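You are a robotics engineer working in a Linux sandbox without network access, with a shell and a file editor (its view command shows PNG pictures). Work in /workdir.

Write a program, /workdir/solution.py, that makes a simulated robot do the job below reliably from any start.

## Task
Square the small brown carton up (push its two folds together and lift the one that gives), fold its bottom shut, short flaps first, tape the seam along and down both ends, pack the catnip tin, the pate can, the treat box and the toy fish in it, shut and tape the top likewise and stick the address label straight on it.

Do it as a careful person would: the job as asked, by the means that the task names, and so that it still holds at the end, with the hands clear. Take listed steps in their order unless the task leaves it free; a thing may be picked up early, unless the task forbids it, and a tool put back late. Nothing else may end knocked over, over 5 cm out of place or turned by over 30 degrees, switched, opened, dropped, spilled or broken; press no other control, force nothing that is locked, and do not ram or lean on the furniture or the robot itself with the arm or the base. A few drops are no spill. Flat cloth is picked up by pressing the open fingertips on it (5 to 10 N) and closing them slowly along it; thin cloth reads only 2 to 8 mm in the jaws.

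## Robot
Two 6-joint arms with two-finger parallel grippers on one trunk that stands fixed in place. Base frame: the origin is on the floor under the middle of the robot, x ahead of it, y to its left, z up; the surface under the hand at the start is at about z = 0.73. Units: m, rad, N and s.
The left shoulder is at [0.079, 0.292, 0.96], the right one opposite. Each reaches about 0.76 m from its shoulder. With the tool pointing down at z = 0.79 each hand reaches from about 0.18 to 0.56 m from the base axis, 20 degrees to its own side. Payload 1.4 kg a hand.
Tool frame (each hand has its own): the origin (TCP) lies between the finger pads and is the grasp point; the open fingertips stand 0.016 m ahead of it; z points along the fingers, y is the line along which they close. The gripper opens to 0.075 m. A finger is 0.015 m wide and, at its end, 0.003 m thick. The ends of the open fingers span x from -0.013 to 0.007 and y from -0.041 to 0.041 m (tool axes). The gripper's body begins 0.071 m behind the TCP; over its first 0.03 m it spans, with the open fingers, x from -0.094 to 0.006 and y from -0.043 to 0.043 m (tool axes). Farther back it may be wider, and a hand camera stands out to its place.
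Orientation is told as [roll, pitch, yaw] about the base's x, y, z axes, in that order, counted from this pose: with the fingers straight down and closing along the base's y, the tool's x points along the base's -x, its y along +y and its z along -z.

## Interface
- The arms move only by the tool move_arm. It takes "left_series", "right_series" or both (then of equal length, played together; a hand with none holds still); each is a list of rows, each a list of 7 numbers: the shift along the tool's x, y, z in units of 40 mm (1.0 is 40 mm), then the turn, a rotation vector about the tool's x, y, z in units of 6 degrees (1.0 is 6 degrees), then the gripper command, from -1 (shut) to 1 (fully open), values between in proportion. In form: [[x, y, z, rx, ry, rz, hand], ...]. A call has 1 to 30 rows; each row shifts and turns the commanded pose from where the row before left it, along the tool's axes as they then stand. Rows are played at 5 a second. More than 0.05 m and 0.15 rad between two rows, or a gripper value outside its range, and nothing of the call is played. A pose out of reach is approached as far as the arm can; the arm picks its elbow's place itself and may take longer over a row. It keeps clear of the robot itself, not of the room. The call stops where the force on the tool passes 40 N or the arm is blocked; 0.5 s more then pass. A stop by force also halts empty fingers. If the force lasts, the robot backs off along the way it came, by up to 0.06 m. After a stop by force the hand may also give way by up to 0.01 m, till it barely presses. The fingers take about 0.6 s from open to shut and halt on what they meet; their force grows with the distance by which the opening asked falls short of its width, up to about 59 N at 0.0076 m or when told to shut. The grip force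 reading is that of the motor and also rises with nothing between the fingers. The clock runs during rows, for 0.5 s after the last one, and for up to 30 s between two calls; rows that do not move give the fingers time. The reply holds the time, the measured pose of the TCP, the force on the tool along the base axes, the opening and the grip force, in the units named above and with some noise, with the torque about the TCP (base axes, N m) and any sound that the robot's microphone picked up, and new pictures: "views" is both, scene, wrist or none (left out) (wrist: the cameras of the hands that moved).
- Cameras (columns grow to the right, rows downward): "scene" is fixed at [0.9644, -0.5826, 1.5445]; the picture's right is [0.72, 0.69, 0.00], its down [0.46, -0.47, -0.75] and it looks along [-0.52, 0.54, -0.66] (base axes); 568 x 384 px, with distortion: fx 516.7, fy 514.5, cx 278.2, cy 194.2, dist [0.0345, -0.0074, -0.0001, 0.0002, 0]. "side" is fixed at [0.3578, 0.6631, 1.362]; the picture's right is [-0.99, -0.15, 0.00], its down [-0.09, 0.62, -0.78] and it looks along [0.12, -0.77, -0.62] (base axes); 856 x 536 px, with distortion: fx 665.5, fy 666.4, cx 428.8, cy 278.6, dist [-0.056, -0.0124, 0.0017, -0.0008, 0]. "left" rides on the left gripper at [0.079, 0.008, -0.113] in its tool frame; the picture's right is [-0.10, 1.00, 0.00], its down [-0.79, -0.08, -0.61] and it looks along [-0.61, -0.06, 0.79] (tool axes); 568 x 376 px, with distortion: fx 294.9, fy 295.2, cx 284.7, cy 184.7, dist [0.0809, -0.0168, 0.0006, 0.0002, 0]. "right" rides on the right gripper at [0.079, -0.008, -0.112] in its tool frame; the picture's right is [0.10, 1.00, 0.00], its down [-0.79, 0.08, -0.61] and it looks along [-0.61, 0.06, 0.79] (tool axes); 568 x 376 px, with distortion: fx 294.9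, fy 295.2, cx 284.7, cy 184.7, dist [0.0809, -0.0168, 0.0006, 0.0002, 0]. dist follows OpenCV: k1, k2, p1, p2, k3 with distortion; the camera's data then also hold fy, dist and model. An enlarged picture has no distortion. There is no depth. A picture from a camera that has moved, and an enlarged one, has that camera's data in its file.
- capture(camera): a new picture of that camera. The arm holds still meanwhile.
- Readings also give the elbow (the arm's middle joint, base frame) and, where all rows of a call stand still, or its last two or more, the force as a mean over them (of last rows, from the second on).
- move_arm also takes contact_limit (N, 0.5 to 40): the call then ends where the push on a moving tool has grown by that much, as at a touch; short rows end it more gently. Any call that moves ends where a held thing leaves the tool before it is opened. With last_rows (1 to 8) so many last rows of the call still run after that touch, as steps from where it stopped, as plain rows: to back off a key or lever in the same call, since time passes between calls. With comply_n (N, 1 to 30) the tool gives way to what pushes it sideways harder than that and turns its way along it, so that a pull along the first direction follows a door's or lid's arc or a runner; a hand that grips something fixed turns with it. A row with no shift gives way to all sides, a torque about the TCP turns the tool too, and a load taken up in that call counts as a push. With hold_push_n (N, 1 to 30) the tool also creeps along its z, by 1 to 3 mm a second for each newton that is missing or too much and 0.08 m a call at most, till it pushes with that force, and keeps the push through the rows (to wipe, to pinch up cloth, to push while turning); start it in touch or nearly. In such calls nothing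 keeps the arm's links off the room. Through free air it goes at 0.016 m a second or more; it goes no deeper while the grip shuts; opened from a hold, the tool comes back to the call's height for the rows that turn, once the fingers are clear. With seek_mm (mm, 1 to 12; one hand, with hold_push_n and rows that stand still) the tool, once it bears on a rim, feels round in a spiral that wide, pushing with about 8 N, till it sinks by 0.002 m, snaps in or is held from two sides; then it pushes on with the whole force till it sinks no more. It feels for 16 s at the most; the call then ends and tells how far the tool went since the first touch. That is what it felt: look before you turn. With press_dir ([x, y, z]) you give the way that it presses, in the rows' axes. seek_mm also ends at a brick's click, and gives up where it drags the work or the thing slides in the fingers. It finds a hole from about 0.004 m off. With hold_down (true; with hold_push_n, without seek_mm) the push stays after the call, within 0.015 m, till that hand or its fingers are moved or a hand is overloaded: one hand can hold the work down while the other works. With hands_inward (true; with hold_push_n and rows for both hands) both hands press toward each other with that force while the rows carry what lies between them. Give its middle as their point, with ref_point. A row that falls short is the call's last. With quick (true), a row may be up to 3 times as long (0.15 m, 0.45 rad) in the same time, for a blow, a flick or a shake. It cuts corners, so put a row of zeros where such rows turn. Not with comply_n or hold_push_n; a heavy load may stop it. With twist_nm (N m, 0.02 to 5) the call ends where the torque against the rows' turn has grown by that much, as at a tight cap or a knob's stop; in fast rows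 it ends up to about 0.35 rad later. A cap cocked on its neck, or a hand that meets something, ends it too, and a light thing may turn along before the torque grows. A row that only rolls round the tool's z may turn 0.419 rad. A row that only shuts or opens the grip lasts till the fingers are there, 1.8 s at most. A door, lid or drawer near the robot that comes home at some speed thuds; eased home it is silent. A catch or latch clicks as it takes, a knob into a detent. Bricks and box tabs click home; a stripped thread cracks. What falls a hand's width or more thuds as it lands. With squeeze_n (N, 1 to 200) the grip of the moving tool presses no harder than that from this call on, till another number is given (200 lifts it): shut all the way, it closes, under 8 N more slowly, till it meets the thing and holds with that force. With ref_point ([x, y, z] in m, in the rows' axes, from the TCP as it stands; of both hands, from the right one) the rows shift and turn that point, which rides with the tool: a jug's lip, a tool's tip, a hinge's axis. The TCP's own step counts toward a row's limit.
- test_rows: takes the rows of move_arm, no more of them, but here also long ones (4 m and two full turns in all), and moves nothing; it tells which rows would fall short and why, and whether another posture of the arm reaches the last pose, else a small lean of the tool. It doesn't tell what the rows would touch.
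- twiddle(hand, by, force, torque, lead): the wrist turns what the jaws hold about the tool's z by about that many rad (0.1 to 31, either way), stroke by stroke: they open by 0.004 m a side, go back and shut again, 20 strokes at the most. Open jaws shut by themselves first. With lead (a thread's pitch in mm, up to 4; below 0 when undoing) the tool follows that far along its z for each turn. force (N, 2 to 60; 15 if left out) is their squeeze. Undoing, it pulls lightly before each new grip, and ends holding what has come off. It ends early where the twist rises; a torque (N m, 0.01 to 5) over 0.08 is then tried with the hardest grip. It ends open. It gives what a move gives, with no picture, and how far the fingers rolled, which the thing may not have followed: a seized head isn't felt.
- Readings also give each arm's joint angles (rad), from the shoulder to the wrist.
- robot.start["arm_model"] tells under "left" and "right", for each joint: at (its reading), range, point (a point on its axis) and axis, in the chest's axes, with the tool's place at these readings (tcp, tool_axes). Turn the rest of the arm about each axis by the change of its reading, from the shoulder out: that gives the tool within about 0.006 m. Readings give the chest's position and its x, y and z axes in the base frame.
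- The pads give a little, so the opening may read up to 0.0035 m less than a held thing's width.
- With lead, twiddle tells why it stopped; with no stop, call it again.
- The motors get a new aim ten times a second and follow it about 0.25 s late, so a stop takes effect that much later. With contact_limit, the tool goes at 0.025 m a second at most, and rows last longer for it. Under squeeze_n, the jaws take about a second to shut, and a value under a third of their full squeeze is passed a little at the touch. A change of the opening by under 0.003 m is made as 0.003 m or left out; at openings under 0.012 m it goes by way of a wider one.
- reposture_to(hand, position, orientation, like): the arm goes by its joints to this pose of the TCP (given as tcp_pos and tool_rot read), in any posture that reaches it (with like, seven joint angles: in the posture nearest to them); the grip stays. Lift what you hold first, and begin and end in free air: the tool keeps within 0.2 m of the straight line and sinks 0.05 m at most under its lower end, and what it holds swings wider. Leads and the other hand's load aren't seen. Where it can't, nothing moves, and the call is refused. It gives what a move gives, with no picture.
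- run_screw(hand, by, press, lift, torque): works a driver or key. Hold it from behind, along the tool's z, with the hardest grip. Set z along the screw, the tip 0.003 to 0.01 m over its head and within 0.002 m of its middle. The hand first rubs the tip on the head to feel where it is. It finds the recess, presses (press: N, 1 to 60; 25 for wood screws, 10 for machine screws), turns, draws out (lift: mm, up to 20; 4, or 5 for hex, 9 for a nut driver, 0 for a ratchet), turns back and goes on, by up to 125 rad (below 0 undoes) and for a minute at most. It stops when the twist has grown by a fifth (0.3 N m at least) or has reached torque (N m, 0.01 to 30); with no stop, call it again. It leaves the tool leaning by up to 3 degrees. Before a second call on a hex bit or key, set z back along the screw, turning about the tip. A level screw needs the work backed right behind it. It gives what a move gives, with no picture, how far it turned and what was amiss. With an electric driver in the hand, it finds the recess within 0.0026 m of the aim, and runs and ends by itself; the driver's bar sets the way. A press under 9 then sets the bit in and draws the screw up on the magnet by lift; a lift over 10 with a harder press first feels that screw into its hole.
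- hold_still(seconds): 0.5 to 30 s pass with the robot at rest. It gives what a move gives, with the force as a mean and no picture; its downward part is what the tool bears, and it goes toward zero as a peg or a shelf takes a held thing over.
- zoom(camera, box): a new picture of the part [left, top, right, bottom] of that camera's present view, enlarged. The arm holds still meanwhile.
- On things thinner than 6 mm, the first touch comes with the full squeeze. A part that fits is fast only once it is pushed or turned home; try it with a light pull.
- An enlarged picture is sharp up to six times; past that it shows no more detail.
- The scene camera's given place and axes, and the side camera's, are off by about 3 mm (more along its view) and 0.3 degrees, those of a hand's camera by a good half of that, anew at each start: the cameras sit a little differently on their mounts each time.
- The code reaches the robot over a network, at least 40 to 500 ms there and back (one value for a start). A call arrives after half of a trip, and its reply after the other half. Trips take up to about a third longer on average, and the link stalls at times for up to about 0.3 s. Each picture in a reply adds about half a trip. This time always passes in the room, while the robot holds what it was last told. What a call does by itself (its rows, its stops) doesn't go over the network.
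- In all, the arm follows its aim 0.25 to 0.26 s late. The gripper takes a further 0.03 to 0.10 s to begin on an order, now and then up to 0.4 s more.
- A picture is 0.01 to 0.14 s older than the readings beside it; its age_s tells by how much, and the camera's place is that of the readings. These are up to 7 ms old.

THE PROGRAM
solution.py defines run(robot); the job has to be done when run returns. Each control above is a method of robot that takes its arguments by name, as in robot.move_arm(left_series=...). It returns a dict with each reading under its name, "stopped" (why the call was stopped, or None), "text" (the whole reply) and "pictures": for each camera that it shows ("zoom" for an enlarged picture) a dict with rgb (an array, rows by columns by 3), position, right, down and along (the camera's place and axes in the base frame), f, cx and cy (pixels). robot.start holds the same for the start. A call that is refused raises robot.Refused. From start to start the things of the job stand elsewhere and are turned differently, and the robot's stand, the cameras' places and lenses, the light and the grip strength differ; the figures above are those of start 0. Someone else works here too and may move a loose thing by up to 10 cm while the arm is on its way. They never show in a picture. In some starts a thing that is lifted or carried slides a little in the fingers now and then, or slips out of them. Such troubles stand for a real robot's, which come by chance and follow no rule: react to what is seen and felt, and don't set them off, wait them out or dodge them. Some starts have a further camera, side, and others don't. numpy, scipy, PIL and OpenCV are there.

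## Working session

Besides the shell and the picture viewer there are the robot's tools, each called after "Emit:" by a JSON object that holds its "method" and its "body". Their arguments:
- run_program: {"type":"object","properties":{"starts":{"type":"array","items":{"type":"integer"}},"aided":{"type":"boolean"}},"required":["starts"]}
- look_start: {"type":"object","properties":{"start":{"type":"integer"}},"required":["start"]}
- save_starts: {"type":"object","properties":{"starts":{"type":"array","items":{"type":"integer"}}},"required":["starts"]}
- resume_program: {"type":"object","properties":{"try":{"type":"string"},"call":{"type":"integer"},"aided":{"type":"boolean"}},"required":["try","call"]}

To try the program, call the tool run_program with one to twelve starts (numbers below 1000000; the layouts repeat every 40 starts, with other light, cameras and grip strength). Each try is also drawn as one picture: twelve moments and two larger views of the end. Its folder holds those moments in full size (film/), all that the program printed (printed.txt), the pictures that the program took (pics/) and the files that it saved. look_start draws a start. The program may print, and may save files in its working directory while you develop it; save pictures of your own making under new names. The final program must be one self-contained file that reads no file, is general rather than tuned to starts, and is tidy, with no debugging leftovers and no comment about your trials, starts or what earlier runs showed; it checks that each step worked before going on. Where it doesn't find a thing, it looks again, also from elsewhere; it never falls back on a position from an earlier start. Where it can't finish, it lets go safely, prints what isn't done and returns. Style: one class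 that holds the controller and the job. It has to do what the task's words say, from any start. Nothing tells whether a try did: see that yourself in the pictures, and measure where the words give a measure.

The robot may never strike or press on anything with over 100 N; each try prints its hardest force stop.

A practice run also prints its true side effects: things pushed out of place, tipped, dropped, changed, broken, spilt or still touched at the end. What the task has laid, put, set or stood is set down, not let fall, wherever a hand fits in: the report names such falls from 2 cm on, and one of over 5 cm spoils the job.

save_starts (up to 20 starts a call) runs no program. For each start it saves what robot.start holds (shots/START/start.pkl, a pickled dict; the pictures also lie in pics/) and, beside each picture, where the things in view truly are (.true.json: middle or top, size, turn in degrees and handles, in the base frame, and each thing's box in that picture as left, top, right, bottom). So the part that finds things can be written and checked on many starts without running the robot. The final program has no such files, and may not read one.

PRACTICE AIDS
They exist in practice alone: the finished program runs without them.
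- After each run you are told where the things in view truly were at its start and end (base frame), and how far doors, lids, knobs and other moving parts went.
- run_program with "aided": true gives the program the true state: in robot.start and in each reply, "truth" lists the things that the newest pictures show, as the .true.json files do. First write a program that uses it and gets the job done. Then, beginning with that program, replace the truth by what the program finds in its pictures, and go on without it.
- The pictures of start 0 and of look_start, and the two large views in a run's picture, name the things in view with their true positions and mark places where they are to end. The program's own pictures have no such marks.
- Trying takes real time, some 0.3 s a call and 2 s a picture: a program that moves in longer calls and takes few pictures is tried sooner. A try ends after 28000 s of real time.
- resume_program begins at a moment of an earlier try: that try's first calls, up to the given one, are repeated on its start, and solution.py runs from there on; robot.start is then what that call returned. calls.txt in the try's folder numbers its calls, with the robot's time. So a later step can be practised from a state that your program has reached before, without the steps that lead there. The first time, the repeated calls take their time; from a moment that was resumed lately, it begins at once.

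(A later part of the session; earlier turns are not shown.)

```bash
cd /workdir && cat src/15_bodies.py src/80_tape.py src/85_label.py dev/f1.py
```

```text
# ---------------------------------------------------------------- bodies
# Arms and what they hold are balls (x, y, z, radius); other things are boxes (pose, half size).

def hand_balls(hand, opening):
    """Balls that cover a gripper and its camera, in the tool's frame, fingertips first."""
    finger = FINGER_BALLS + vec(0, opening / 2, 0, 0)
    return np.vstack([np.stack([finger, finger * vec(1, -1, 1, 1)], 1).reshape(-1, 4),
                      BODY_BALLS * vec(1, SIGN[hand], 1, 1)])


def placed(T, balls):
    return np.column_stack([apply(T, balls[:, :3]), balls[:, 3]])


def arm_balls(hand, q, carried):
    """Balls that cover an arm in posture q, with those that its tool carries first."""
    T, points, axes = chain(hand, q)
    steps = np.arange(6)[:, None] / 5
    links = np.vstack([points[4] + np.outer((0.045, 0.072), axes[4]), points[3] + steps * (points[2] - points[3]),
                       points[2] + steps[1:] * (points[1] - points[2])])
    return np.vstack([placed(T, carried), np.column_stack([links, [0.034] * 2 + [LINK_RADIUS] * 11])])


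def ball_gaps(balls, boxes):
    """The gaps from each of the stacked boxes to each ball."""
    frames, halves = boxes
    beyond = abs((balls[None, :, :3] - frames[:, None, :3, 3]) @ frames[:, :3, :3]) - halves[:, None]
    return np.linalg.norm(np.maximum(beyond, 0), axis=2) + np.minimum(beyond.max(2), 0) - balls[:, 3]


def stacked(boxes):
    return [np.array(part) for part in zip(*boxes)]


def box_corners(boxes):
    signs = np.array(list(itertools.product((-1, 1), repeat=3)))
    return np.array([apply(T, signs * half) for T, half in boxes])


def outline(length, width, height):
    """Points round a level rectangle, as balls of no size."""
    x, y = (np.linspace(-size / 2, size / 2, 2 + int(size / 0.025)) for size in (length, width))
    return np.array([(a, b, height, 0) for a in x for b in y if abs(a) == length / 2 or abs(b) == width / 2])


def gap_between(a, b):
    """The gap between two arms, less the berth that the robot itself keeps round their links."""
    radii = [balls[:, 3] + LINK_BERTH * (balls[:, 3] == LINK_RADIUS) for balls in (a, b)]
    return np.min(cdist(a[:, :3], b[:, :3]) - radii[0][:, None] - radii[1])


def carton_panels(K, shear, flaps):
    """The four walls, then the flaps of the end that is worked on, then the other flaps; long and short in turn.

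    K has x along the long walls and z toward the end that is worked on. A panel's y points out of the carton.
    """
    c, s = np.cos(shear), np.sin(shear)
    long = level(-WIDTH / 2 * c, -WIDTH / 2 * s - BOARD / 2, 0, np.pi), LENGTH / 2, LONG_HINGE
    short = level(LENGTH / 2 + BOARD / 2 * s, -BOARD / 2 * c, 0, np.pi + shear), WIDTH / 2, SHORT_HINGE
    sides = [(K @ half_turn @ T, half, hinge) for half_turn in (np.eye(4), np.diag([-1.0, -1, 1, 1]))
             for T, half, hinge in (long, short)]
    panels = [(T, vec(half, BOARD / 2, hinge)) for T, half, hinge in sides]
    for end, angles in zip((1, -1), flaps):
        panels += [(T @ pose(end * hinge * Z, rot(end * angle * X)) @ pose(end * FLAP / 2 * Z),
                    vec(half - SLOT, BOARD / 2, FLAP / 2)) for (T, half, hinge), angle in zip(sides, angles)]
    return panels

    # ------------------------------------------------------------ taping

    def take_gun(self, grasp):
        self.opening[LEFT] = 0.05
        self.pick_up(LEFT, GUN, grasp)

    def lay_gun(self, T):
        """See to it that the gun lies at T."""
        def is_there():
            self.see(GUN, LEFT)
            distance, angle = apart(self.things[GUN] @ pose(ROLL), T @ pose(ROLL))
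            return distance < 0.015 and angle < 0.12

        def carry():
            def plan(tilt):
                return [*hovering(self.things[GUN] @ gun_grasp(False, tilt)), *hovering(T @ gun_grasp(False, tilt))]

            self.take_gun(gun_grasp(False, *self.pick(LEFT, plan, (0, 0.15, 0.3, 0.45, -0.12), but=(GUN,), enough=0.4)))
            self.put_down(LEFT, T)

        self.achieve(is_there, carry, park=False)

    def turn_gun(self):
        """Lay the gun across the mat's left edge, where the hand can grip it either way round."""
        self.opening[LEFT] = 0.05

        def rest(ahead, yaw):
            return level(self.front + ahead, self.side - 0.065, MAT + GUN_HEIGHT, yaw) @ pose(-ROLL)

        self.gun_rest = rest(*self.pick(LEFT, lambda *p: [T for flipped in (False, True) for T in hovering(rest(*p) @ gun_grasp(flipped))],
                                        (0.08, 0.11, 0.14, 0.17), np.arange(-1.9, -0.6, 0.1), but=(GUN,), enough=0.7))
        self.lay_gun(self.gun_rest)

    def taping_plan(self, K, least=-np.inf):
        """How easily the carton at K is taped, and where the right hand holds it: first on the seam, then beside it."""
        seam, boxes = K @ SEAM, self.boxes(CARTON, GUN, *SIZE)
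        _, grasp = self.carried.get(LEFT, (GUN, gun_grasp(True)))
        poses = [seam @ gun_at(run)[0] @ grasp for run in (-TAPE_RUN, -CORNER, HANDOVER, 0.03, CORNER, TAPE_RUN)]
        with self.as_if_holding(LEFT, GUN, grasp):
            ease = self.ease(LEFT, poses, boxes, least=least)
            if ease <= least:
                return ease, []
            arms = [self.balls(LEFT, self.posture(LEFT, T)) for T in poses]
        holds = []
        for opening, passing, choices in ((0.04, arms[2:], ((0, 0.03, -0.03), (-0.06,), (1.3, 1.57, 1.05), (0.8, 0.95, 0.6))),
                                          (FULL_OPENING, arms[:3], ((0.055, 0.04), (0,), (0.8, 0.96, 1.1, 1.22), (0.8, 0.95)))):
            self.opening[RIGHT] = opening
            rating, picks = self.best(lambda least, *p: self.ease(RIGHT, hovering(seam @ press_pose(*p), 0.02), boxes, passing, least),
                                      *choices, enough=0.8)
            ease, holds = min(ease, rating), [picks] + holds
        return ease, holds

    def taping_ease(self, K, least):
        return self.taping_plan(K, least)[0]

    def roll(self, seam, runs):
        """Roll the gun over these stations, easing off round the corners, and tell what was heard."""
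        grasp, sounds = self.carried[LEFT][1], ""
        roller = apply(inverse(grasp), ROLLER)
        for run in runs:
            T, normal = gun_at(run)
            force = np.interp(abs(abs(run) - CORNER), (0.011, 0.02), (1.5, ROLLER_FORCE))
            aimed, reached = (apply(inverse(seam) @ tool_pose, roller)[1] for tool_pose in (self.aim(LEFT), self.here(LEFT)))
            self.push[LEFT] = seam[:3, :3] @ (0.5 * np.cross(Y, normal) - force * normal), roller
            self.move(0.04, left=seam @ shifted(T, np.clip(aimed - reached / 2, -0.02, 0.02) * Y) @ grasp)
            sounds += str(self.reply.get("heard"))
            self.note("roll", round(run * 1000), (1000 * apply(inverse(seam) @ self.here(LEFT), roller)).round(), self.reply.get("heard"))  #dev
        self.check_hold(LEFT)
        return sounds

    def tape_seam(self):
        """Hold the long flaps down and run the gun up the near end, along the seam and down the far end."""
        if self.flaps[0, LONG::2].max() < 1.2:
            self.bring_carton(self.taping_ease, *TAPING_PLACE)
        if apart(self.things[GUN], self.gun_rest)[0] > 0.03:
            self.lay_gun(self.gun_rest)
        self.take_gun(gun_grasp(True))
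        seam = self.carton_frame(X) @ SEAM
        self.travel(LEFT, seam @ shifted(gun_at(-CORNER)[0], vec(-0.035, 0.07, 0.07)) @ gun_grasp(True))
        self.see_gun_in_hand()
        self.see_carton()
        require(apart(seam, self.things[CARTON] @ SEAM)[0] < 0.02, "the carton is not where it was")
        seam, grasp = self.things[CARTON] @ SEAM, self.carried[LEFT][1]
        ease, (first, second) = self.taping_plan(self.things[CARTON])
        self.note("pick", "tape", round(ease, 2), first, second)  #dev

        def hold(picks, up=0.0):
            return shifted(seam @ press_pose(*picks), up * Z)

        def gun(run, off, up=0.0, tilt=None):
            T, normal = gun_at(run, tilt)
            return seam @ shifted(T, off * normal + up * Z) @ grasp

        across_seam = self.pick(RIGHT, lambda *picks: [hold(picks), hold(picks, 0.07)], (first[0], 0.02, 0), (0,), (0.8, 0.96),
                                (first[3], 1.1), but=(CARTON,), enough=0.3)
        self.travel(RIGHT, hold(across_seam, 0.07))
        self.move(right=hold(across_seam, 0.045))
        self.push[RIGHT] = -14 * Z, TIP * Z
        self.move(0.04, right=[hold(across_seam), hold(first)])
        self.move(left=[gun(-TAPE_RUN, 0.02, 0.09), gun(-TAPE_RUN, 0.01)])
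        self.err("hold", RIGHT)  #dev
        require(abs(self.lag(RIGHT)[2]) < 0.018, "the long flaps do not close")
        self.settle(LEFT, point=apply(inverse(grasp), ROLLER), within=0.003, tries=3)
        self.push[LEFT] = 2.5 * seam[:3, 0], apply(inverse(grasp), ROLLER)
        self.move(0.02, left=gun(-TAPE_RUN, 0))
        round_corner = vec(-0.02, -0.012, -0.004, 0.004, 0.012, 0.02)
        sounds = self.roll(seam, [-TAPE_RUN, -0.168, -0.153, *(round_corner - CORNER), -0.075, HANDOVER])
        require("rip" in sounds and "snap" not in sounds, "the tape does not stick")

        del self.push[RIGHT]
        self.opening[RIGHT] = 0.04
        self.move(0.08, right=[hold(first, 0.03), hold(second, 0.03)])
        self.push[RIGHT] = -13 * Z, TIP * Z
        self.move(0.04, right=hold(second))
        self.flaps[0, LONG::2] = SQUARE
        self.remember(CARTON, self.things[CARTON])
        sounds = self.roll(seam, [-0.02, 0.01, 0.04, 0.06, 0.08, *(round_corner + CORNER), 0.153, 0.168, TAPE_RUN])
        require("snap" not in sounds, "the tape has torn")

        self.push[LEFT] = -2 * seam[:3, 0], apply(inverse(grasp), ROLLER)
        self.move(0.04, left=gun(TAPE_RUN, 0, tilt=0.35))
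        self.note("cut", self.reply.get("heard"))  #dev
        del self.push[LEFT]
        self.move(0.06, left=[gun(TAPE_RUN, 0.02, tilt=0.35), gun(TAPE_RUN, 0.02, 0.09, tilt=0.35)])
        self.push.clear()
        self.move(right=hold(second, 0.03))
        self.taped = True

    def tape_end(self):
        self.taped = False
        self.achieve(lambda: self.see_carton() and self.taped and self.see_tape(), self.tape_seam)

    # ------------------------------------------------------------ the label

    def laying_plan(self, hand, skew, flip, least=-np.inf):
        """How easily a hand lays the label on a long flap; its pitch, the place, and how the other hand presses."""
        boxes, helper, styles = self.boxes(LABEL, *SIZE), OTHER[hand], {}
        places = [self.things[CARTON] @ SEAM @ level(0, side * LABEL_ASIDE, 0, yaw) for side in (-1, 1) for yaw in (0, np.pi)]
        self.opening = {h: 0.0 for h in HANDS}

        def rate(floor, pitch, index):
            floor, laid = max(least, floor), places[index] @ label_grasp(skew, pitch, flip)
            ease = self.ease(hand, hovering(shifted(laid, 0.015 * Z)), boxes, least=floor)
            if ease <= floor:
                return ease
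            arms = [self.balls(hand, self.posture(hand, laid))]
            rating, styles[pitch, index] = self.best(
                lambda low, *p: self.ease(helper, dabs(places[index], LABEL_HOLDS[::2], *p)[::3], boxes, arms, max(floor, low)),
                (0.3, 0.5, 0.7, 0.9), np.arange(0, 6.2, 0.3), (0, 0.8, -0.8, 1.6, -1.6), enough=0.7)
            return min(ease, rating)

        ease, (pitch, index) = self.best(rate, (0.45, 0.6), range(4), enough=0.55)
        return ease, pitch, inverse(self.things[CARTON]) @ places[index], styles.get((pitch, index))

    def take_label(self):
        """Pinch the end of the label that overhangs the feeder, and lift it off."""
        label, boxes = self.things[LABEL], self.boxes(LABEL)

        def plan(pitch, skew, flip):
            T = self.things[LABEL] @ label_grasp(skew, pitch, flip)
            return [shifted(T, -0.04 * heading(yaw_of(label) + skew)), T, shifted(T, 0.09 * Z)]

        def rate(least, pitch, skew, flip, hand):
            self.opening[hand] = 0.035
            ease = self.ease(hand, plan(pitch, skew, flip), boxes, least=least)
            return ease if ease <= least else min(ease, self.laying_plan(hand, skew, flip, least)[0])

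        ease, (*picks, hand) = self.best(rate, (0.15, 0.3, 0.45, 0.6), (0, 0.3, -0.3, 0.6, -0.6, 0.9, -0.9), (1, -1),
                                         (RIGHT, LEFT), enough=0.5)
        self.note("pick", "label", round(ease, 2), picks, hand)  #dev
        require(ease > 0, "no arm can take the label")
        self.label_hold = hand, *picks[1:], *self.laying_plan(hand, *picks[1:])[1:]
        self.opening[hand] = 0.035
        self.travel(hand, plan(*picks)[0])
        self.see(FEEDER, hand)
        distance, angle = apart(label, self.things[LABEL])
        require(distance < 0.012 and angle < 0.2, "the label is not where it was")
        before, on, above = plan(*picks)
        self.travel(hand, before)
        self.settle(hand, within=0.003)
        self.move(0.05, **{hand: on})
        self.settle(hand, tries=2)
        self.grip(**{hand: 0.0})
        self.carried[hand] = LABEL, label_grasp(picks[1], 0, picks[2])
        del self.solids[LABEL]
        self.move(0.05, **{hand: above})

    def lay_label(self):
        """Lay the label down from its far end, hold it while the finger is drawn from under it, and press it on."""
        if not self.carried:
            self.take_label()
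        self.see_carton()
        hand, skew, flip, pitch, place, style = self.label_hold
        helper, place = OTHER[hand], self.things[CARTON] @ place
        laid = place @ label_grasp(skew, pitch, flip)
        arc = [shifted(laid, 0.1 * place[:3, :3] @ vec(1 - np.cos(slope), 0, np.sin(slope))) for slope in np.linspace(pitch + 0.15, 0, 5)]
        self.note("pick", "lay", pitch, place[:3, 3], style)  #dev
        self.travel(hand, shifted(arc[0], 0.03 * Z))
        self.settle(hand)
        self.snap("hang", place[:3, 3], .3)  #dev
        self.move(0.04, **{hand: arc})
        self.snap("laid", place[:3, 3], .3); self.err("laid", hand)  #dev
        holding = dabs(place, LABEL_HOLDS, *style)
        self.travel(helper, shifted(holding[0], 0.03 * Z))
        self.move(0.05, **{helper: holding[:-1]})
        self.snap("held", place[:3, 3], .3); self.err("held", *HANDS)  #dev
        del self.carried[hand]
        self.opening[hand] = 0.014
        self.move(0.015, **{hand: [shifted(laid, 0.005 * Z), shifted(laid, 0.003 * Z - 0.035 * place[:3, 0])]})
        self.snap("out", place[:3, 3], .3); self.err("out", hand)  #dev
        self.move(**{hand: shifted(laid, 0.06 * Z - 0.08 * place[:3, 0])})
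        self.things[LABEL] = place
        self.park(hand)
        self.move(0.06, **{helper: holding[-1:] + dabs(place, itertools.product((-0.04, -0.014, 0.014, 0.043), (-0.02, 0.02)), *style)})

    def stick_label(self):
        self.achieve(lambda: self.see_carton() and self.see_label(), self.lay_label)
STEPS='survey clear_mat square_up stand_up fold_short_flaps turn_gun fold_long_flaps tape_end turn_over pack fold_short_flaps fold_long_flaps tape_end gun_back stick_label'.split()
Dev.gun_back=lambda s:(s.lay_gun(s.gun_home),s.park(LEFT))
def experiment(s):
    import time; t0=time.time()
    s.watch=(); s.step=getattr(s,'step',0)
    while s.step<min(len(STEPS),LAST):
        n=STEPS[s.step]
        if n=='turn_over': s.end='top'; s.carton_seen=False
        if MOCK: print(n)
        getattr(s,n)(); s.step+=1; s.mark('%d'%s.step); s.note('DONE',n,'real %.0f cpu %.0f'%(time.time()-t0,time.process_time()))
    s.watch=('address label','','red tape gun'); s.snap('done',s.things[CARTON][:3,3],.4)
LAST=99
```

```bash
cd /workdir && cat src/60_looking.py src/65_seeing.py src/70_goods.py
```

```text
    # ------------------------------------------------------------ looking and calibrating

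    def look(self, hand):
        """A picture of a hand's camera with its true pose and the part that the arms hide."""
        self.stay(hand, views="wrist")
        picture = dict(self.reply["pictures"][hand], pose=self.here(hand) @ self.mount[hand], tint=self.tint[hand])
        own, other = placed(self.here(hand), hand_balls(hand, self.jaws(hand))), self.balls(OTHER[hand])
        picture["hidden"] = hidden_by(picture, [own[:18:2], own[1:18:2], own[12:29], *np.split(other, (HAND_BALLS, -LINK_BALLS, -5))])
        picture["id"] = hand, self.robot.shots[hand]  #dev
        return picture

    def overview(self, hand):
        """A picture past the shut fingers, its pose refined on the grid."""
        self.opening[hand] = 0.0
        picture = self.look(hand)
        found = pose_on_grid(picture, picture["pose"], picture["pose"][:3, 3])
        picture["model"] = picture["pose"]  #dev
        return dict(picture, pose=found[0]) if found and apart(found[0], picture["pose"])[0] < 0.02 else picture

    def views(self):
        """A picture from each free hand, parked."""
        free = [hand for hand in HANDS if hand not in self.carried]
        self.park(*free)
        return [self.overview(hand) for hand in free]

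    def look_at(self, middle, radius, normal=Z, screens=(), earlier=()):
        """A picture of a level disc from where a free hand sees it best, and from elsewhere than the earlier ones."""
        points, boxes = np.vstack([middle, oval(*middle, radius, radius)]), self.boxes()
        free = [hand for hand in HANDS if hand not in self.carried]
        self.opening.update(dict.fromkeys(free, 0.0))
        arms = {hand: [self.balls(OTHER[hand])] for hand in free}

        def rate(least, hand, q):
            T = chain(hand, q * MIRROR[hand])[0]
            camera = T @ self.mount[hand]
            eye = camera[:3, 3]
            worth = (0.3 + unit(eye - middle) @ normal) / (0.6 + np.linalg.norm(eye - middle))
            worth *= min([1] + [np.linalg.norm(eye - picture["pose"][:3, 3]) / 0.12 for picture in earlier])
            if worth > least:
                seen = in_view(dict(self.lens[hand], pose=camera), points)
                worth *= np.mean(seen & ~covered(eye, points, screens) if worth * seen.mean() ** 2 > least else seen) ** 2
            return worth if worth <= least or self.ease(hand, [T], boxes, arms[hand], 0.7) > 0.7 else -np.inf

        _, (hand, q) = self.best(rate, free, np.random.default_rng(len(earlier)).uniform(*LOOKING_RANGE, (3000, 6)), enough=np.inf)
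        self.travel(hand, chain(hand, q * MIRROR[hand])[0])
        return self.overview(hand)

    def calibrate(self):
        """Look over the bench from many postures and fit each arm's errors to the mat's grid."""
        self.opening = {h: 0.0 for h in HANDS}
        sights, pictures = {h: [] for h in HANDS}, {h: [] for h in HANDS}
        for left, right in zip([*SURVEY, PARKED], [*SURVEY[::-1], PARKED]):
            self.turn_joints(left=left, right=right * MIRROR[RIGHT])
            for hand in HANDS:
                self.lens[hand] = picture = self.look(hand)
                pictures[hand].append((self.joints(hand), picture))
                found = pose_on_grid(picture, picture["pose"], self.here(hand)[:3, 3])
                if found:
                    sights[hand].append((self.joints(hand), *found))
        require(min(map(len, sights.values())) >= 4, "the mat's grid is not seen well enough to calibrate the arms")
        self.fit_arms(sights)
        for hand in HANDS:
            mat = np.median(np.vstack([p["rgb"][mat_mask(p["rgb"]) > 0] for _, p in pictures[hand]]), axis=0)
            self.tint[hand] = np.float32(MAT_TINT * mat[1] / mat)
        return [dict(picture, pose=true_pose(h, q, self.errors[h]) @ self.mount[h], tint=self.tint[h])
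                for h in HANDS for q, picture in pictures[h]]

    def fit_arms(self, sights):
        slips = [(camera @ inverse(self.mount[h]) - chain(h, q)[0])[:2, 3] for h in HANDS for q, camera, _ in sights[h]]
        self.grid_shift = np.r_[np.angle(np.exp(2j * np.pi / GRID * np.array(slips)).sum(0)) * GRID / (2 * np.pi), 0]
        for hand in HANDS:
            self.errors[hand], self.mount[hand] = fit_arm(hand, sights[hand], self.mount[hand], self.grid_shift)
            self.note("calibration", hand, len(sights[hand]), (self.errors[hand] * 1000).round(), self.grid_shift, np.array([np.linalg.norm(wrap((true_pose(hand, q, self.errors[hand]) - c @ inverse(self.mount[hand]))[:3, 3], GRID)) * 1000 for q, c, _ in sights[hand]]).round(1))  #dev

    # ------------------------------------------------------------ seeing where things are

    def screens(self, *but):
        """The faces of the tall things, which may hide others."""
        faces = [face for name in (CARD, FEEDER) if name in self.things and name not in but
                 for face in posed(self.things[name], looks_of(name))]
        if CARTON in self.things and CARTON not in but:
            faces += carton_looks(self.things[CARTON], self.shear, self.flaps)
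        return faces

    def tiles(self, near, radius, height, yaws):
        """Guesses 0.1 m apart that cover the table within this radius."""
        steps = np.arange(-8, 9) * 0.1
        spots = [np.add(near[:2], step) for step in itertools.product(steps, steps) if np.hypot(*step) <= radius]
        return [level(x, y, height, yaw) for x, y in spots for yaw in yaws
                if self.front - 0.05 < x < self.front + 0.6 and -0.8 < y < self.side + 0.05]

    def search(self, name, pictures, near, radius):
        """Whether these pictures show a thing within this radius; if so, it is remembered."""
        yaws = SQUARE * np.arange({TIN: 1, CAN: 1, BOX: 2, CARD: 1}.get(name, 4))
        guesses = self.tiles(near, radius, MAT + GUN_HEIGHT * (name == GUN), yaws)
        return self.recognise(name, pictures, guesses, 0.05, SQUARE / 2)

    def recognise(self, name, pictures, guesses, reach, turn):
        score, T = locate(pictures, looks_of(name), guesses, reach, turn * (name not in ROUND), self.screens(name))
        self.note("see", name, round(score, 2), T[:2, 3], round(np.degrees(yaw_of(T))))  #dev
        if score > RECOGNISED:
            self.remember(name, T)
            if name == FEEDER:
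                self.remember(LABEL, T @ ON_FEEDER)
        return score > RECOGNISED

    def survey(self):
        """Calibrate, and find the mat's edges and everything on it."""
        pictures = self.calibrate()
        xs, ys = np.arange(0.05, 0.8, 0.004), np.arange(-0.6, 0.8, 0.004)
        plane = np.stack(np.broadcast_arrays(xs[:, None], ys, MAT), -1)
        mat = sum(cv2.remap(mat_mask(p["rgb"]) & ~p["hidden"], np.float32(project(p, plane)), None, cv2.INTER_NEAREST)
                  for p in pictures) >= 2
        self.front, self.side = xs[mat.sum(1) > 60].min(), ys[mat.sum(0) > 25].max()
        self.solids["table"] = [(pose((self.front + 0.415, self.side - 0.725, MAT - 0.02)), vec(0.44, 0.735, 0.02))]
        self.note("mat", self.front, self.side); self.record("survey", None, pictures)  #dev
        middle = vec(self.front + 0.25, self.side - 0.35, MAT)
        for name in (CARD, FEEDER, GUN, *SIZE):
            if not self.search(name, pictures, middle, 0.55):
                self.find(name, middle)
        self.gun_home = self.things[GUN]
        self.find_carton(pictures, middle, [(ON_LONG_WALL, self.shear)])

    def see(self, name, hand):
        """Look at a thing from where the hand is, and go looking for it if it is not there."""
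        pictures, opening = [self.look(hand)], self.opening[hand]
        self.record("see", name, pictures)  #dev
        if not self.recognise(name, pictures, [self.things[name]], 0.012, 0.25):
            self.find(name, self.things[name][:3, 3])
            self.park(OTHER[hand])
            self.opening[hand] = opening

    def find(self, name, near):
        """Look for a thing round the place where it should be, and then all over the table."""
        pictures = []
        for spot in [near, near] + [vec(self.front + 0.2, self.side - aside, MAT) for aside in (0.65, 0.9, 0.4, 0.15)]:
            pictures.append(self.look_at(spot, 0.12, screens=self.screens(name), earlier=pictures))
            self.record("find", name, pictures)  #dev
            if self.search(name, pictures, spot, 0.15 if len(pictures) == 1 else 0.3):
                return
        raise Trouble(f"the {name} is nowhere to be seen")

    def see_carton(self):
        """Bring the carton's pose and shape up to date."""
        if not self.carton_seen:
            pictures, K = self.views(), self.things[CARTON]
            self.record("carton", None, pictures)  #dev
            bases = {(stance, half): K @ level(0, 0, 0, half * np.pi) @ inverse(stance_pose(stance, self.shear, self.flaps))
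                     for stance in STANCES for half in (0, 1)}
            stance, half = max(bases, key=lambda key: bases[key][2, 2] - 0.01 * key[1])
            guess = level(*K[:2, 3], MAT, yaw_of(bases[stance, half]))
            fit = fit_carton(pictures, [guess], 0.1, 0.5, stance, self.shear, np.roll(self.flaps, 2 * half, axis=1), self.screens(CARTON))
            if not self.accept_carton(*fit):
                shapes = [(stance, SQUARE) for stance in STANCES] + [(ON_LONG_WALL, shear) for shear in (FLAT, 0.3, 0.6, 0.9, 1.2)]
                self.find_carton(pictures, K[:3, 3], shapes)
        self.carton_seen = True
        return True

    def find_carton(self, pictures, near, shapes):
        guesses = self.tiles(near, 0.3, MAT, SQUARE * np.arange(4))
        for _ in range(3):
            fits = [fit_carton(pictures, guesses, 0.05, SQUARE / 2, *shape, self.flaps, self.screens(CARTON)) for shape in shapes]
            if self.accept_carton(*max(fits, key=lambda fit: fit[0])):
                return
            pictures = [*pictures, self.look_at(near, 0.2, earlier=pictures)]
        raise Trouble("the carton is not recognised")

    def accept_carton(self, score, K, shear, flaps):
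        self.note("see carton", round(score, 2), K[:3, 3], "yaw %.0f up %.0f shear %.0f" % (np.degrees(yaw_of(K)), K[2, 2], np.degrees(shear)), np.degrees(flaps[0]).round())  #dev
        if score > RECOGNISED:
            self.shear, self.flaps = shear, flaps
            self.remember(CARTON, K)
        return score > RECOGNISED

    def see_gun_in_hand(self):
        """The gun may have turned and slid between the pads."""
        pads = pose(self.carried[LEFT][1][:3, 3], rot(SQUARE * X))
        pictures, guess = [self.look(LEFT)], self.here(LEFT) @ inverse(self.carried[LEFT][1]) @ pads
        self.record("grip", guess, pictures)  #dev
        score, T = locate(pictures, posed(inverse(pads), looks_of(GUN)), [guess], 0.006, 0.3)
        require(score > RECOGNISED, "the gun does not sit well in the hand")
        self.carried[LEFT] = GUN, pads @ inverse(T) @ self.here(LEFT)

    # ------------------------------------------------------------ carrying things

    def remember(self, name, T):
        self.things[name] = T
        self.solids[name] = (carton_panels(T, self.shear, self.flaps) if name == CARTON
                             else [(T @ pose(middle), vec(*half)) for middle, half in PARTS[name]])

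    @contextlib.contextmanager
    def as_if_holding(self, hand, name, grasp):
        real, self.carried = self.carried, {**self.carried, hand: (name, grasp)}
        try:
            yield
        finally:
            self.carried = real

    def check_hold(self, hand):
        name, grasp = self.carried[hand]
        if self.jaws(hand) < GRIPPED[name] / 2:
            T = self.here(hand) @ inverse(grasp)
            del self.carried[hand]
            self.remember(name, level(*T[:2, 3], self.things[name][2, 3], yaw_of(T)))
            self.mislaid.append(name)
            raise Trouble(f"the {name} is not in the hand")

    def pick_up(self, hand, name, grasp):
        """Take a thing, after a last look at it from close by."""
        expected = self.things[name]
        self.park(OTHER[hand])
        self.travel(hand, shifted(expected @ grasp, HOVER * Z))
        self.see(name, hand)
        distance, angle = apart(expected, self.things[name])
        require(distance < 0.015 and angle < 0.25, f"the {name} is not where it was")
        target = self.things[name] @ grasp
        self.travel(hand, shifted(target, 0.035 * Z))
        self.settle(hand, within=0.003)
        self.move(0.06, **{hand: target})
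        self.settle(hand, tries=2)
        self.grip(200 if name == GUN else SOFT_SQUEEZE, **{hand: 0.0})
        self.carried[hand] = name, grasp
        del self.solids[name]
        self.move(0.06, **{hand: shifted(target, 0.03 * Z)})
        self.check_hold(hand)

    def put_down(self, hand, T):
        name, grasp = self.carried[hand]
        self.travel(hand, shifted(T @ grasp, 0.03 * Z))
        self.check_hold(hand)
        self.move(0.04, **{hand: shifted(T @ grasp, -0.002 * Z)})
        self.release(hand, T, 0.02)
        self.move(**{hand: shifted(T @ grasp, HOVER * Z)})

    def release(self, hand, T, play):
        name, _ = self.carried.pop(hand)
        self.remember(name, T)
        self.stay(hand)
        self.grip(**{hand: GRIPPED[name] + play})

    # ------------------------------------------------------------ the goods

    def packing_grasp(self, name, T):
        """How easily the right hand takes a thing at T in the way that packing needs, and that grasp."""
        self.opening[RIGHT] = GRIPPED[name] + 0.022
        boxes = self.boxes(name)
        grasps = [grasp_on(name, yaw, STOWAGE[name][3]) for yaw in grasp_yaws(name)]
        ease, (grasp,) = self.best(lambda least, G: self.ease(RIGHT, hovering(T @ G), boxes, least=least), grasps, enough=0.7)
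        return ease, grasp

    def is_aside(self, name):
        T = self.things[name]
        return T[1, 3] < min(-0.29, self.side - 0.73) and self.packing_grasp(name, T)[0] > 0.35

    def set_aside(self, name):
        """Take one of the goods to a free place on the right, or else nearer to the right arm."""
        T, boxes = self.things[name], self.boxes(name)
        self.opening = dict.fromkeys(HANDS, GRIPPED[name] + 0.022)

        def rate(least, hand, askew, lean, tilt, yaw):
            quality = 1 - 0.4 * (hand == LEFT) - 0.4 * abs(askew) - 0.8 * abs(lean) - 0.15 * abs(tilt)
            poses = hovering(T @ grasp_on(name, yaw + askew, tilt, lean))
            return quality * min(1, self.ease(hand, poses, boxes, least=0.45 * max(least, 0)) / 0.45)

        ease, (hand, askew, lean, tilt, yaw) = self.best(
            rate, (RIGHT, LEFT), (0,) if name in ROUND else (0, 0.35, -0.35), (0, 0.2, -0.2, 0.35, -0.35)[:5 if name == FISH else 3],
            (0, -0.2, 0.2, -0.4, -0.55, -0.7, -0.8, -0.88), grasp_yaws(name), enough=0.88)
        self.note("pick", name, hand, round(ease, 2), [askew, lean, tilt, yaw])  #dev
        if ease < 0.1:
            return self.rake(name)
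        grasp, aligned = grasp_on(name, yaw + askew, tilt, lean), grasp_on(name, yaw, tilt)
        edge = min(-0.31, self.side - 0.75)
        spots = sorted(itertools.product(np.arange(self.front + 0.05, 0.65, 0.03), np.arange(-0.7, 0.3, 0.03)),
                       key=lambda spot: np.hypot(spot[0] - 0.34, spot[1] + 0.45) + 2 * max(0, spot[1] - edge))
        others = self.boxes("table", name)

        def rate_place(least, spot, turn):
            place = level(*spot, MAT, yaw_of(T) + turn)
            room = min(ball_gaps(placed(place, outline(*SIZE[name][:2], 0.005)), others).min() / 0.04 - 0.4,
                       1 if spot[1] < edge else 0.2)
            room = room if room <= least else min(room, self.ease(hand, hovering(place @ aligned), boxes, least=least))
            return room if room <= max(least, 0.3) else min(room, max(self.packing_grasp(name, place)[0], 0.3))

        room, (spot, turn) = self.best(rate_place, spots, (0, -0.5, 0.5, -1, 1, -1.5, 1.5), enough=0.55)
        self.note("pick", "spot", round(room, 2), vec(*spot), turn)  #dev
        require(room > 0, f"there is no free place for the {name}")
        self.pick_up(hand, name, grasp)
        self.carried[hand] = name, aligned
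        self.put_down(hand, level(*spot, MAT, yaw_of(T) + turn))

    def rake(self, name):
        """Draw a thing that cannot be gripped nearer, with the fingertips over its far edge."""
        T = self.things[name]
        hand = LEFT if T[1, 3] > 0 else RIGHT
        self.opening[hand] = 0.0
        outward = np.arctan2(T[1, 3] - 0.3 * SIGN[hand], T[0, 3] - 0.06)
        top = apply(T, vec(-0.018 * (name == BOX) * np.sign(T[:3, 0] @ heading(outward)), 0, SIZE[name][2] - 0.008))

        def plan(beyond, tilt, roll):
            on = level(*top, outward) @ tool(beyond * X, X * np.sin(tilt) - Z * np.cos(tilt), Y) @ level(0, 0, 0, roll)
            return [shifted(on, 0.03 * Z), on, shifted(on, -0.1 * heading(outward))]

        above, on, drawn = plan(*self.pick(hand, plan, (0.045, 0.035, 0.028, 0.02, 0.01, 0), (0.6, 0.8, 0.9, 1.0, 1.1),
                                           (0, 0.75, -0.75), but=(name,), enough=0.15))
        self.park(OTHER[hand])
        self.travel(hand, above)
        self.settle(hand, within=0.003)
        self.push[hand] = -3 * Z, TIP * Z
        self.move(0.04, **{hand: on})
        self.move(0.04, **{hand: drawn})
        self.push.clear()
        self.move(**{hand: shifted(drawn, HOVER * Z)})
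        self.see(name, hand)

    def clear_mat(self):
        for name in sorted(SIZE, key=lambda name: np.linalg.norm(self.things[name][:2, 3] - (0.06, -0.3))):
            self.achieve(lambda: self.is_aside(name), lambda: self.set_aside(name), tries=6, park=False)

    def way_out(self, T, slide):
        """Poses of the right hand that lead up out of the carton from T, each nudged to where it has most room."""
        boxes, scale = self.boxes("table"), vec(1, 1, 0, 8, 8, 8)

        def nudged(T, x):
            return pose(T[:3, 3] + (x * scale)[:3], rot((x * scale)[3:]) @ T[:3, :3])

        def misfit(x, T):
            q = self.posture(RIGHT, nudged(T, x))
            room = np.r_[ball_gaps(self.balls(RIGHT, q), boxes).min(0), joint_margins(q) / 8]
            return np.r_[np.maximum(1 - room / EASY_GAP, 0) ** 2, 20 * x]

        way = [T, shifted(T, 0.003 * Z - slide), shifted(T, 0.02 * Z - slide)]
        while way[-1][2, 3] < MAT + 0.235:
            T = shifted(way[-1], 0.02 * Z)
            way.append(nudged(T, least_squares(misfit, np.zeros(6), args=(T,), x_scale=0.005, max_nfev=12).x))
        self.note("pick", "way", [round(self.ease(RIGHT, [T], self.boxes(*SIZE)), 2) for T in way])  #dev
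        return way

    def packing_ease(self, K, least):
        return self.ease(RIGHT, [T for name in STOWAGE for T in hovering(K @ stowed(name)[1])], self.boxes(CARTON, *SIZE), least=least)

    def stow(self, name):
        """Set one of the goods down on its place in the carton."""
        self.bring_carton(self.packing_ease, *PACKING_PLACE)
        ease, grasp = self.packing_grasp(name, self.things[name])
        if ease < 0.1:
            return self.set_aside(name)
        self.pick_up(RIGHT, name, grasp)
        K = self.things[CARTON]
        self.see_carton()
        require(apart(K, self.things[CARTON])[0] < 0.02, "the carton is not where it was")
        place, target = (self.things[CARTON] @ T for T in stowed(name))
        way = self.way_out(target, STOWAGE[name][2] * K[:3, 0])
        self.travel(RIGHT, way[-1])
        self.check_hold(RIGHT)
        for stretch in (way[:7:-1], way[7:3:-1], way[3::-1]):
            self.settle(RIGHT, within=0.0025, tries=2)
            self.move(0.06, right=stretch)
            self.err("stow", RIGHT)  #dev
            require(np.linalg.norm(self.lag(RIGHT)) < 0.014, "the hand does not get into the carton")
        self.snap("in", K[:3, 3] + .1 * Z, .45, ("scene",))  #dev
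        self.release(RIGHT, place, 0.01)
        self.move(0.08, right=way[1:])

    def is_packed(self, name):
        return all(abs(apply(inverse(self.things[CARTON]), self.things[name][:3, 3])) < (LENGTH / 2, WIDTH / 2, 0.06))

    def spread_flaps(self):
        def spreading_ease(K, least):
            return 1.3 * min(self.straddling_plan(K, hand, pair, SPREADING, least / 1.3)[0] for hand in HANDS)

        pair = SHORT if self.flaps[0, SHORT::2].max() > -0.3 else LONG
        self.bring_carton(spreading_ease, *PACKING_PLACE)
        self.spread_pair(pair)

    def pack(self):
        """Bend the flaps outward, so that the hand fits in, and set the goods down inside."""
        self.achieve(lambda: self.see_carton() and self.flaps[0].max() < -0.3, self.spread_flaps, tries=6)
        for name in STOWAGE:
            self.achieve(lambda: self.is_packed(name), lambda: self.stow(name), tries=6)
```

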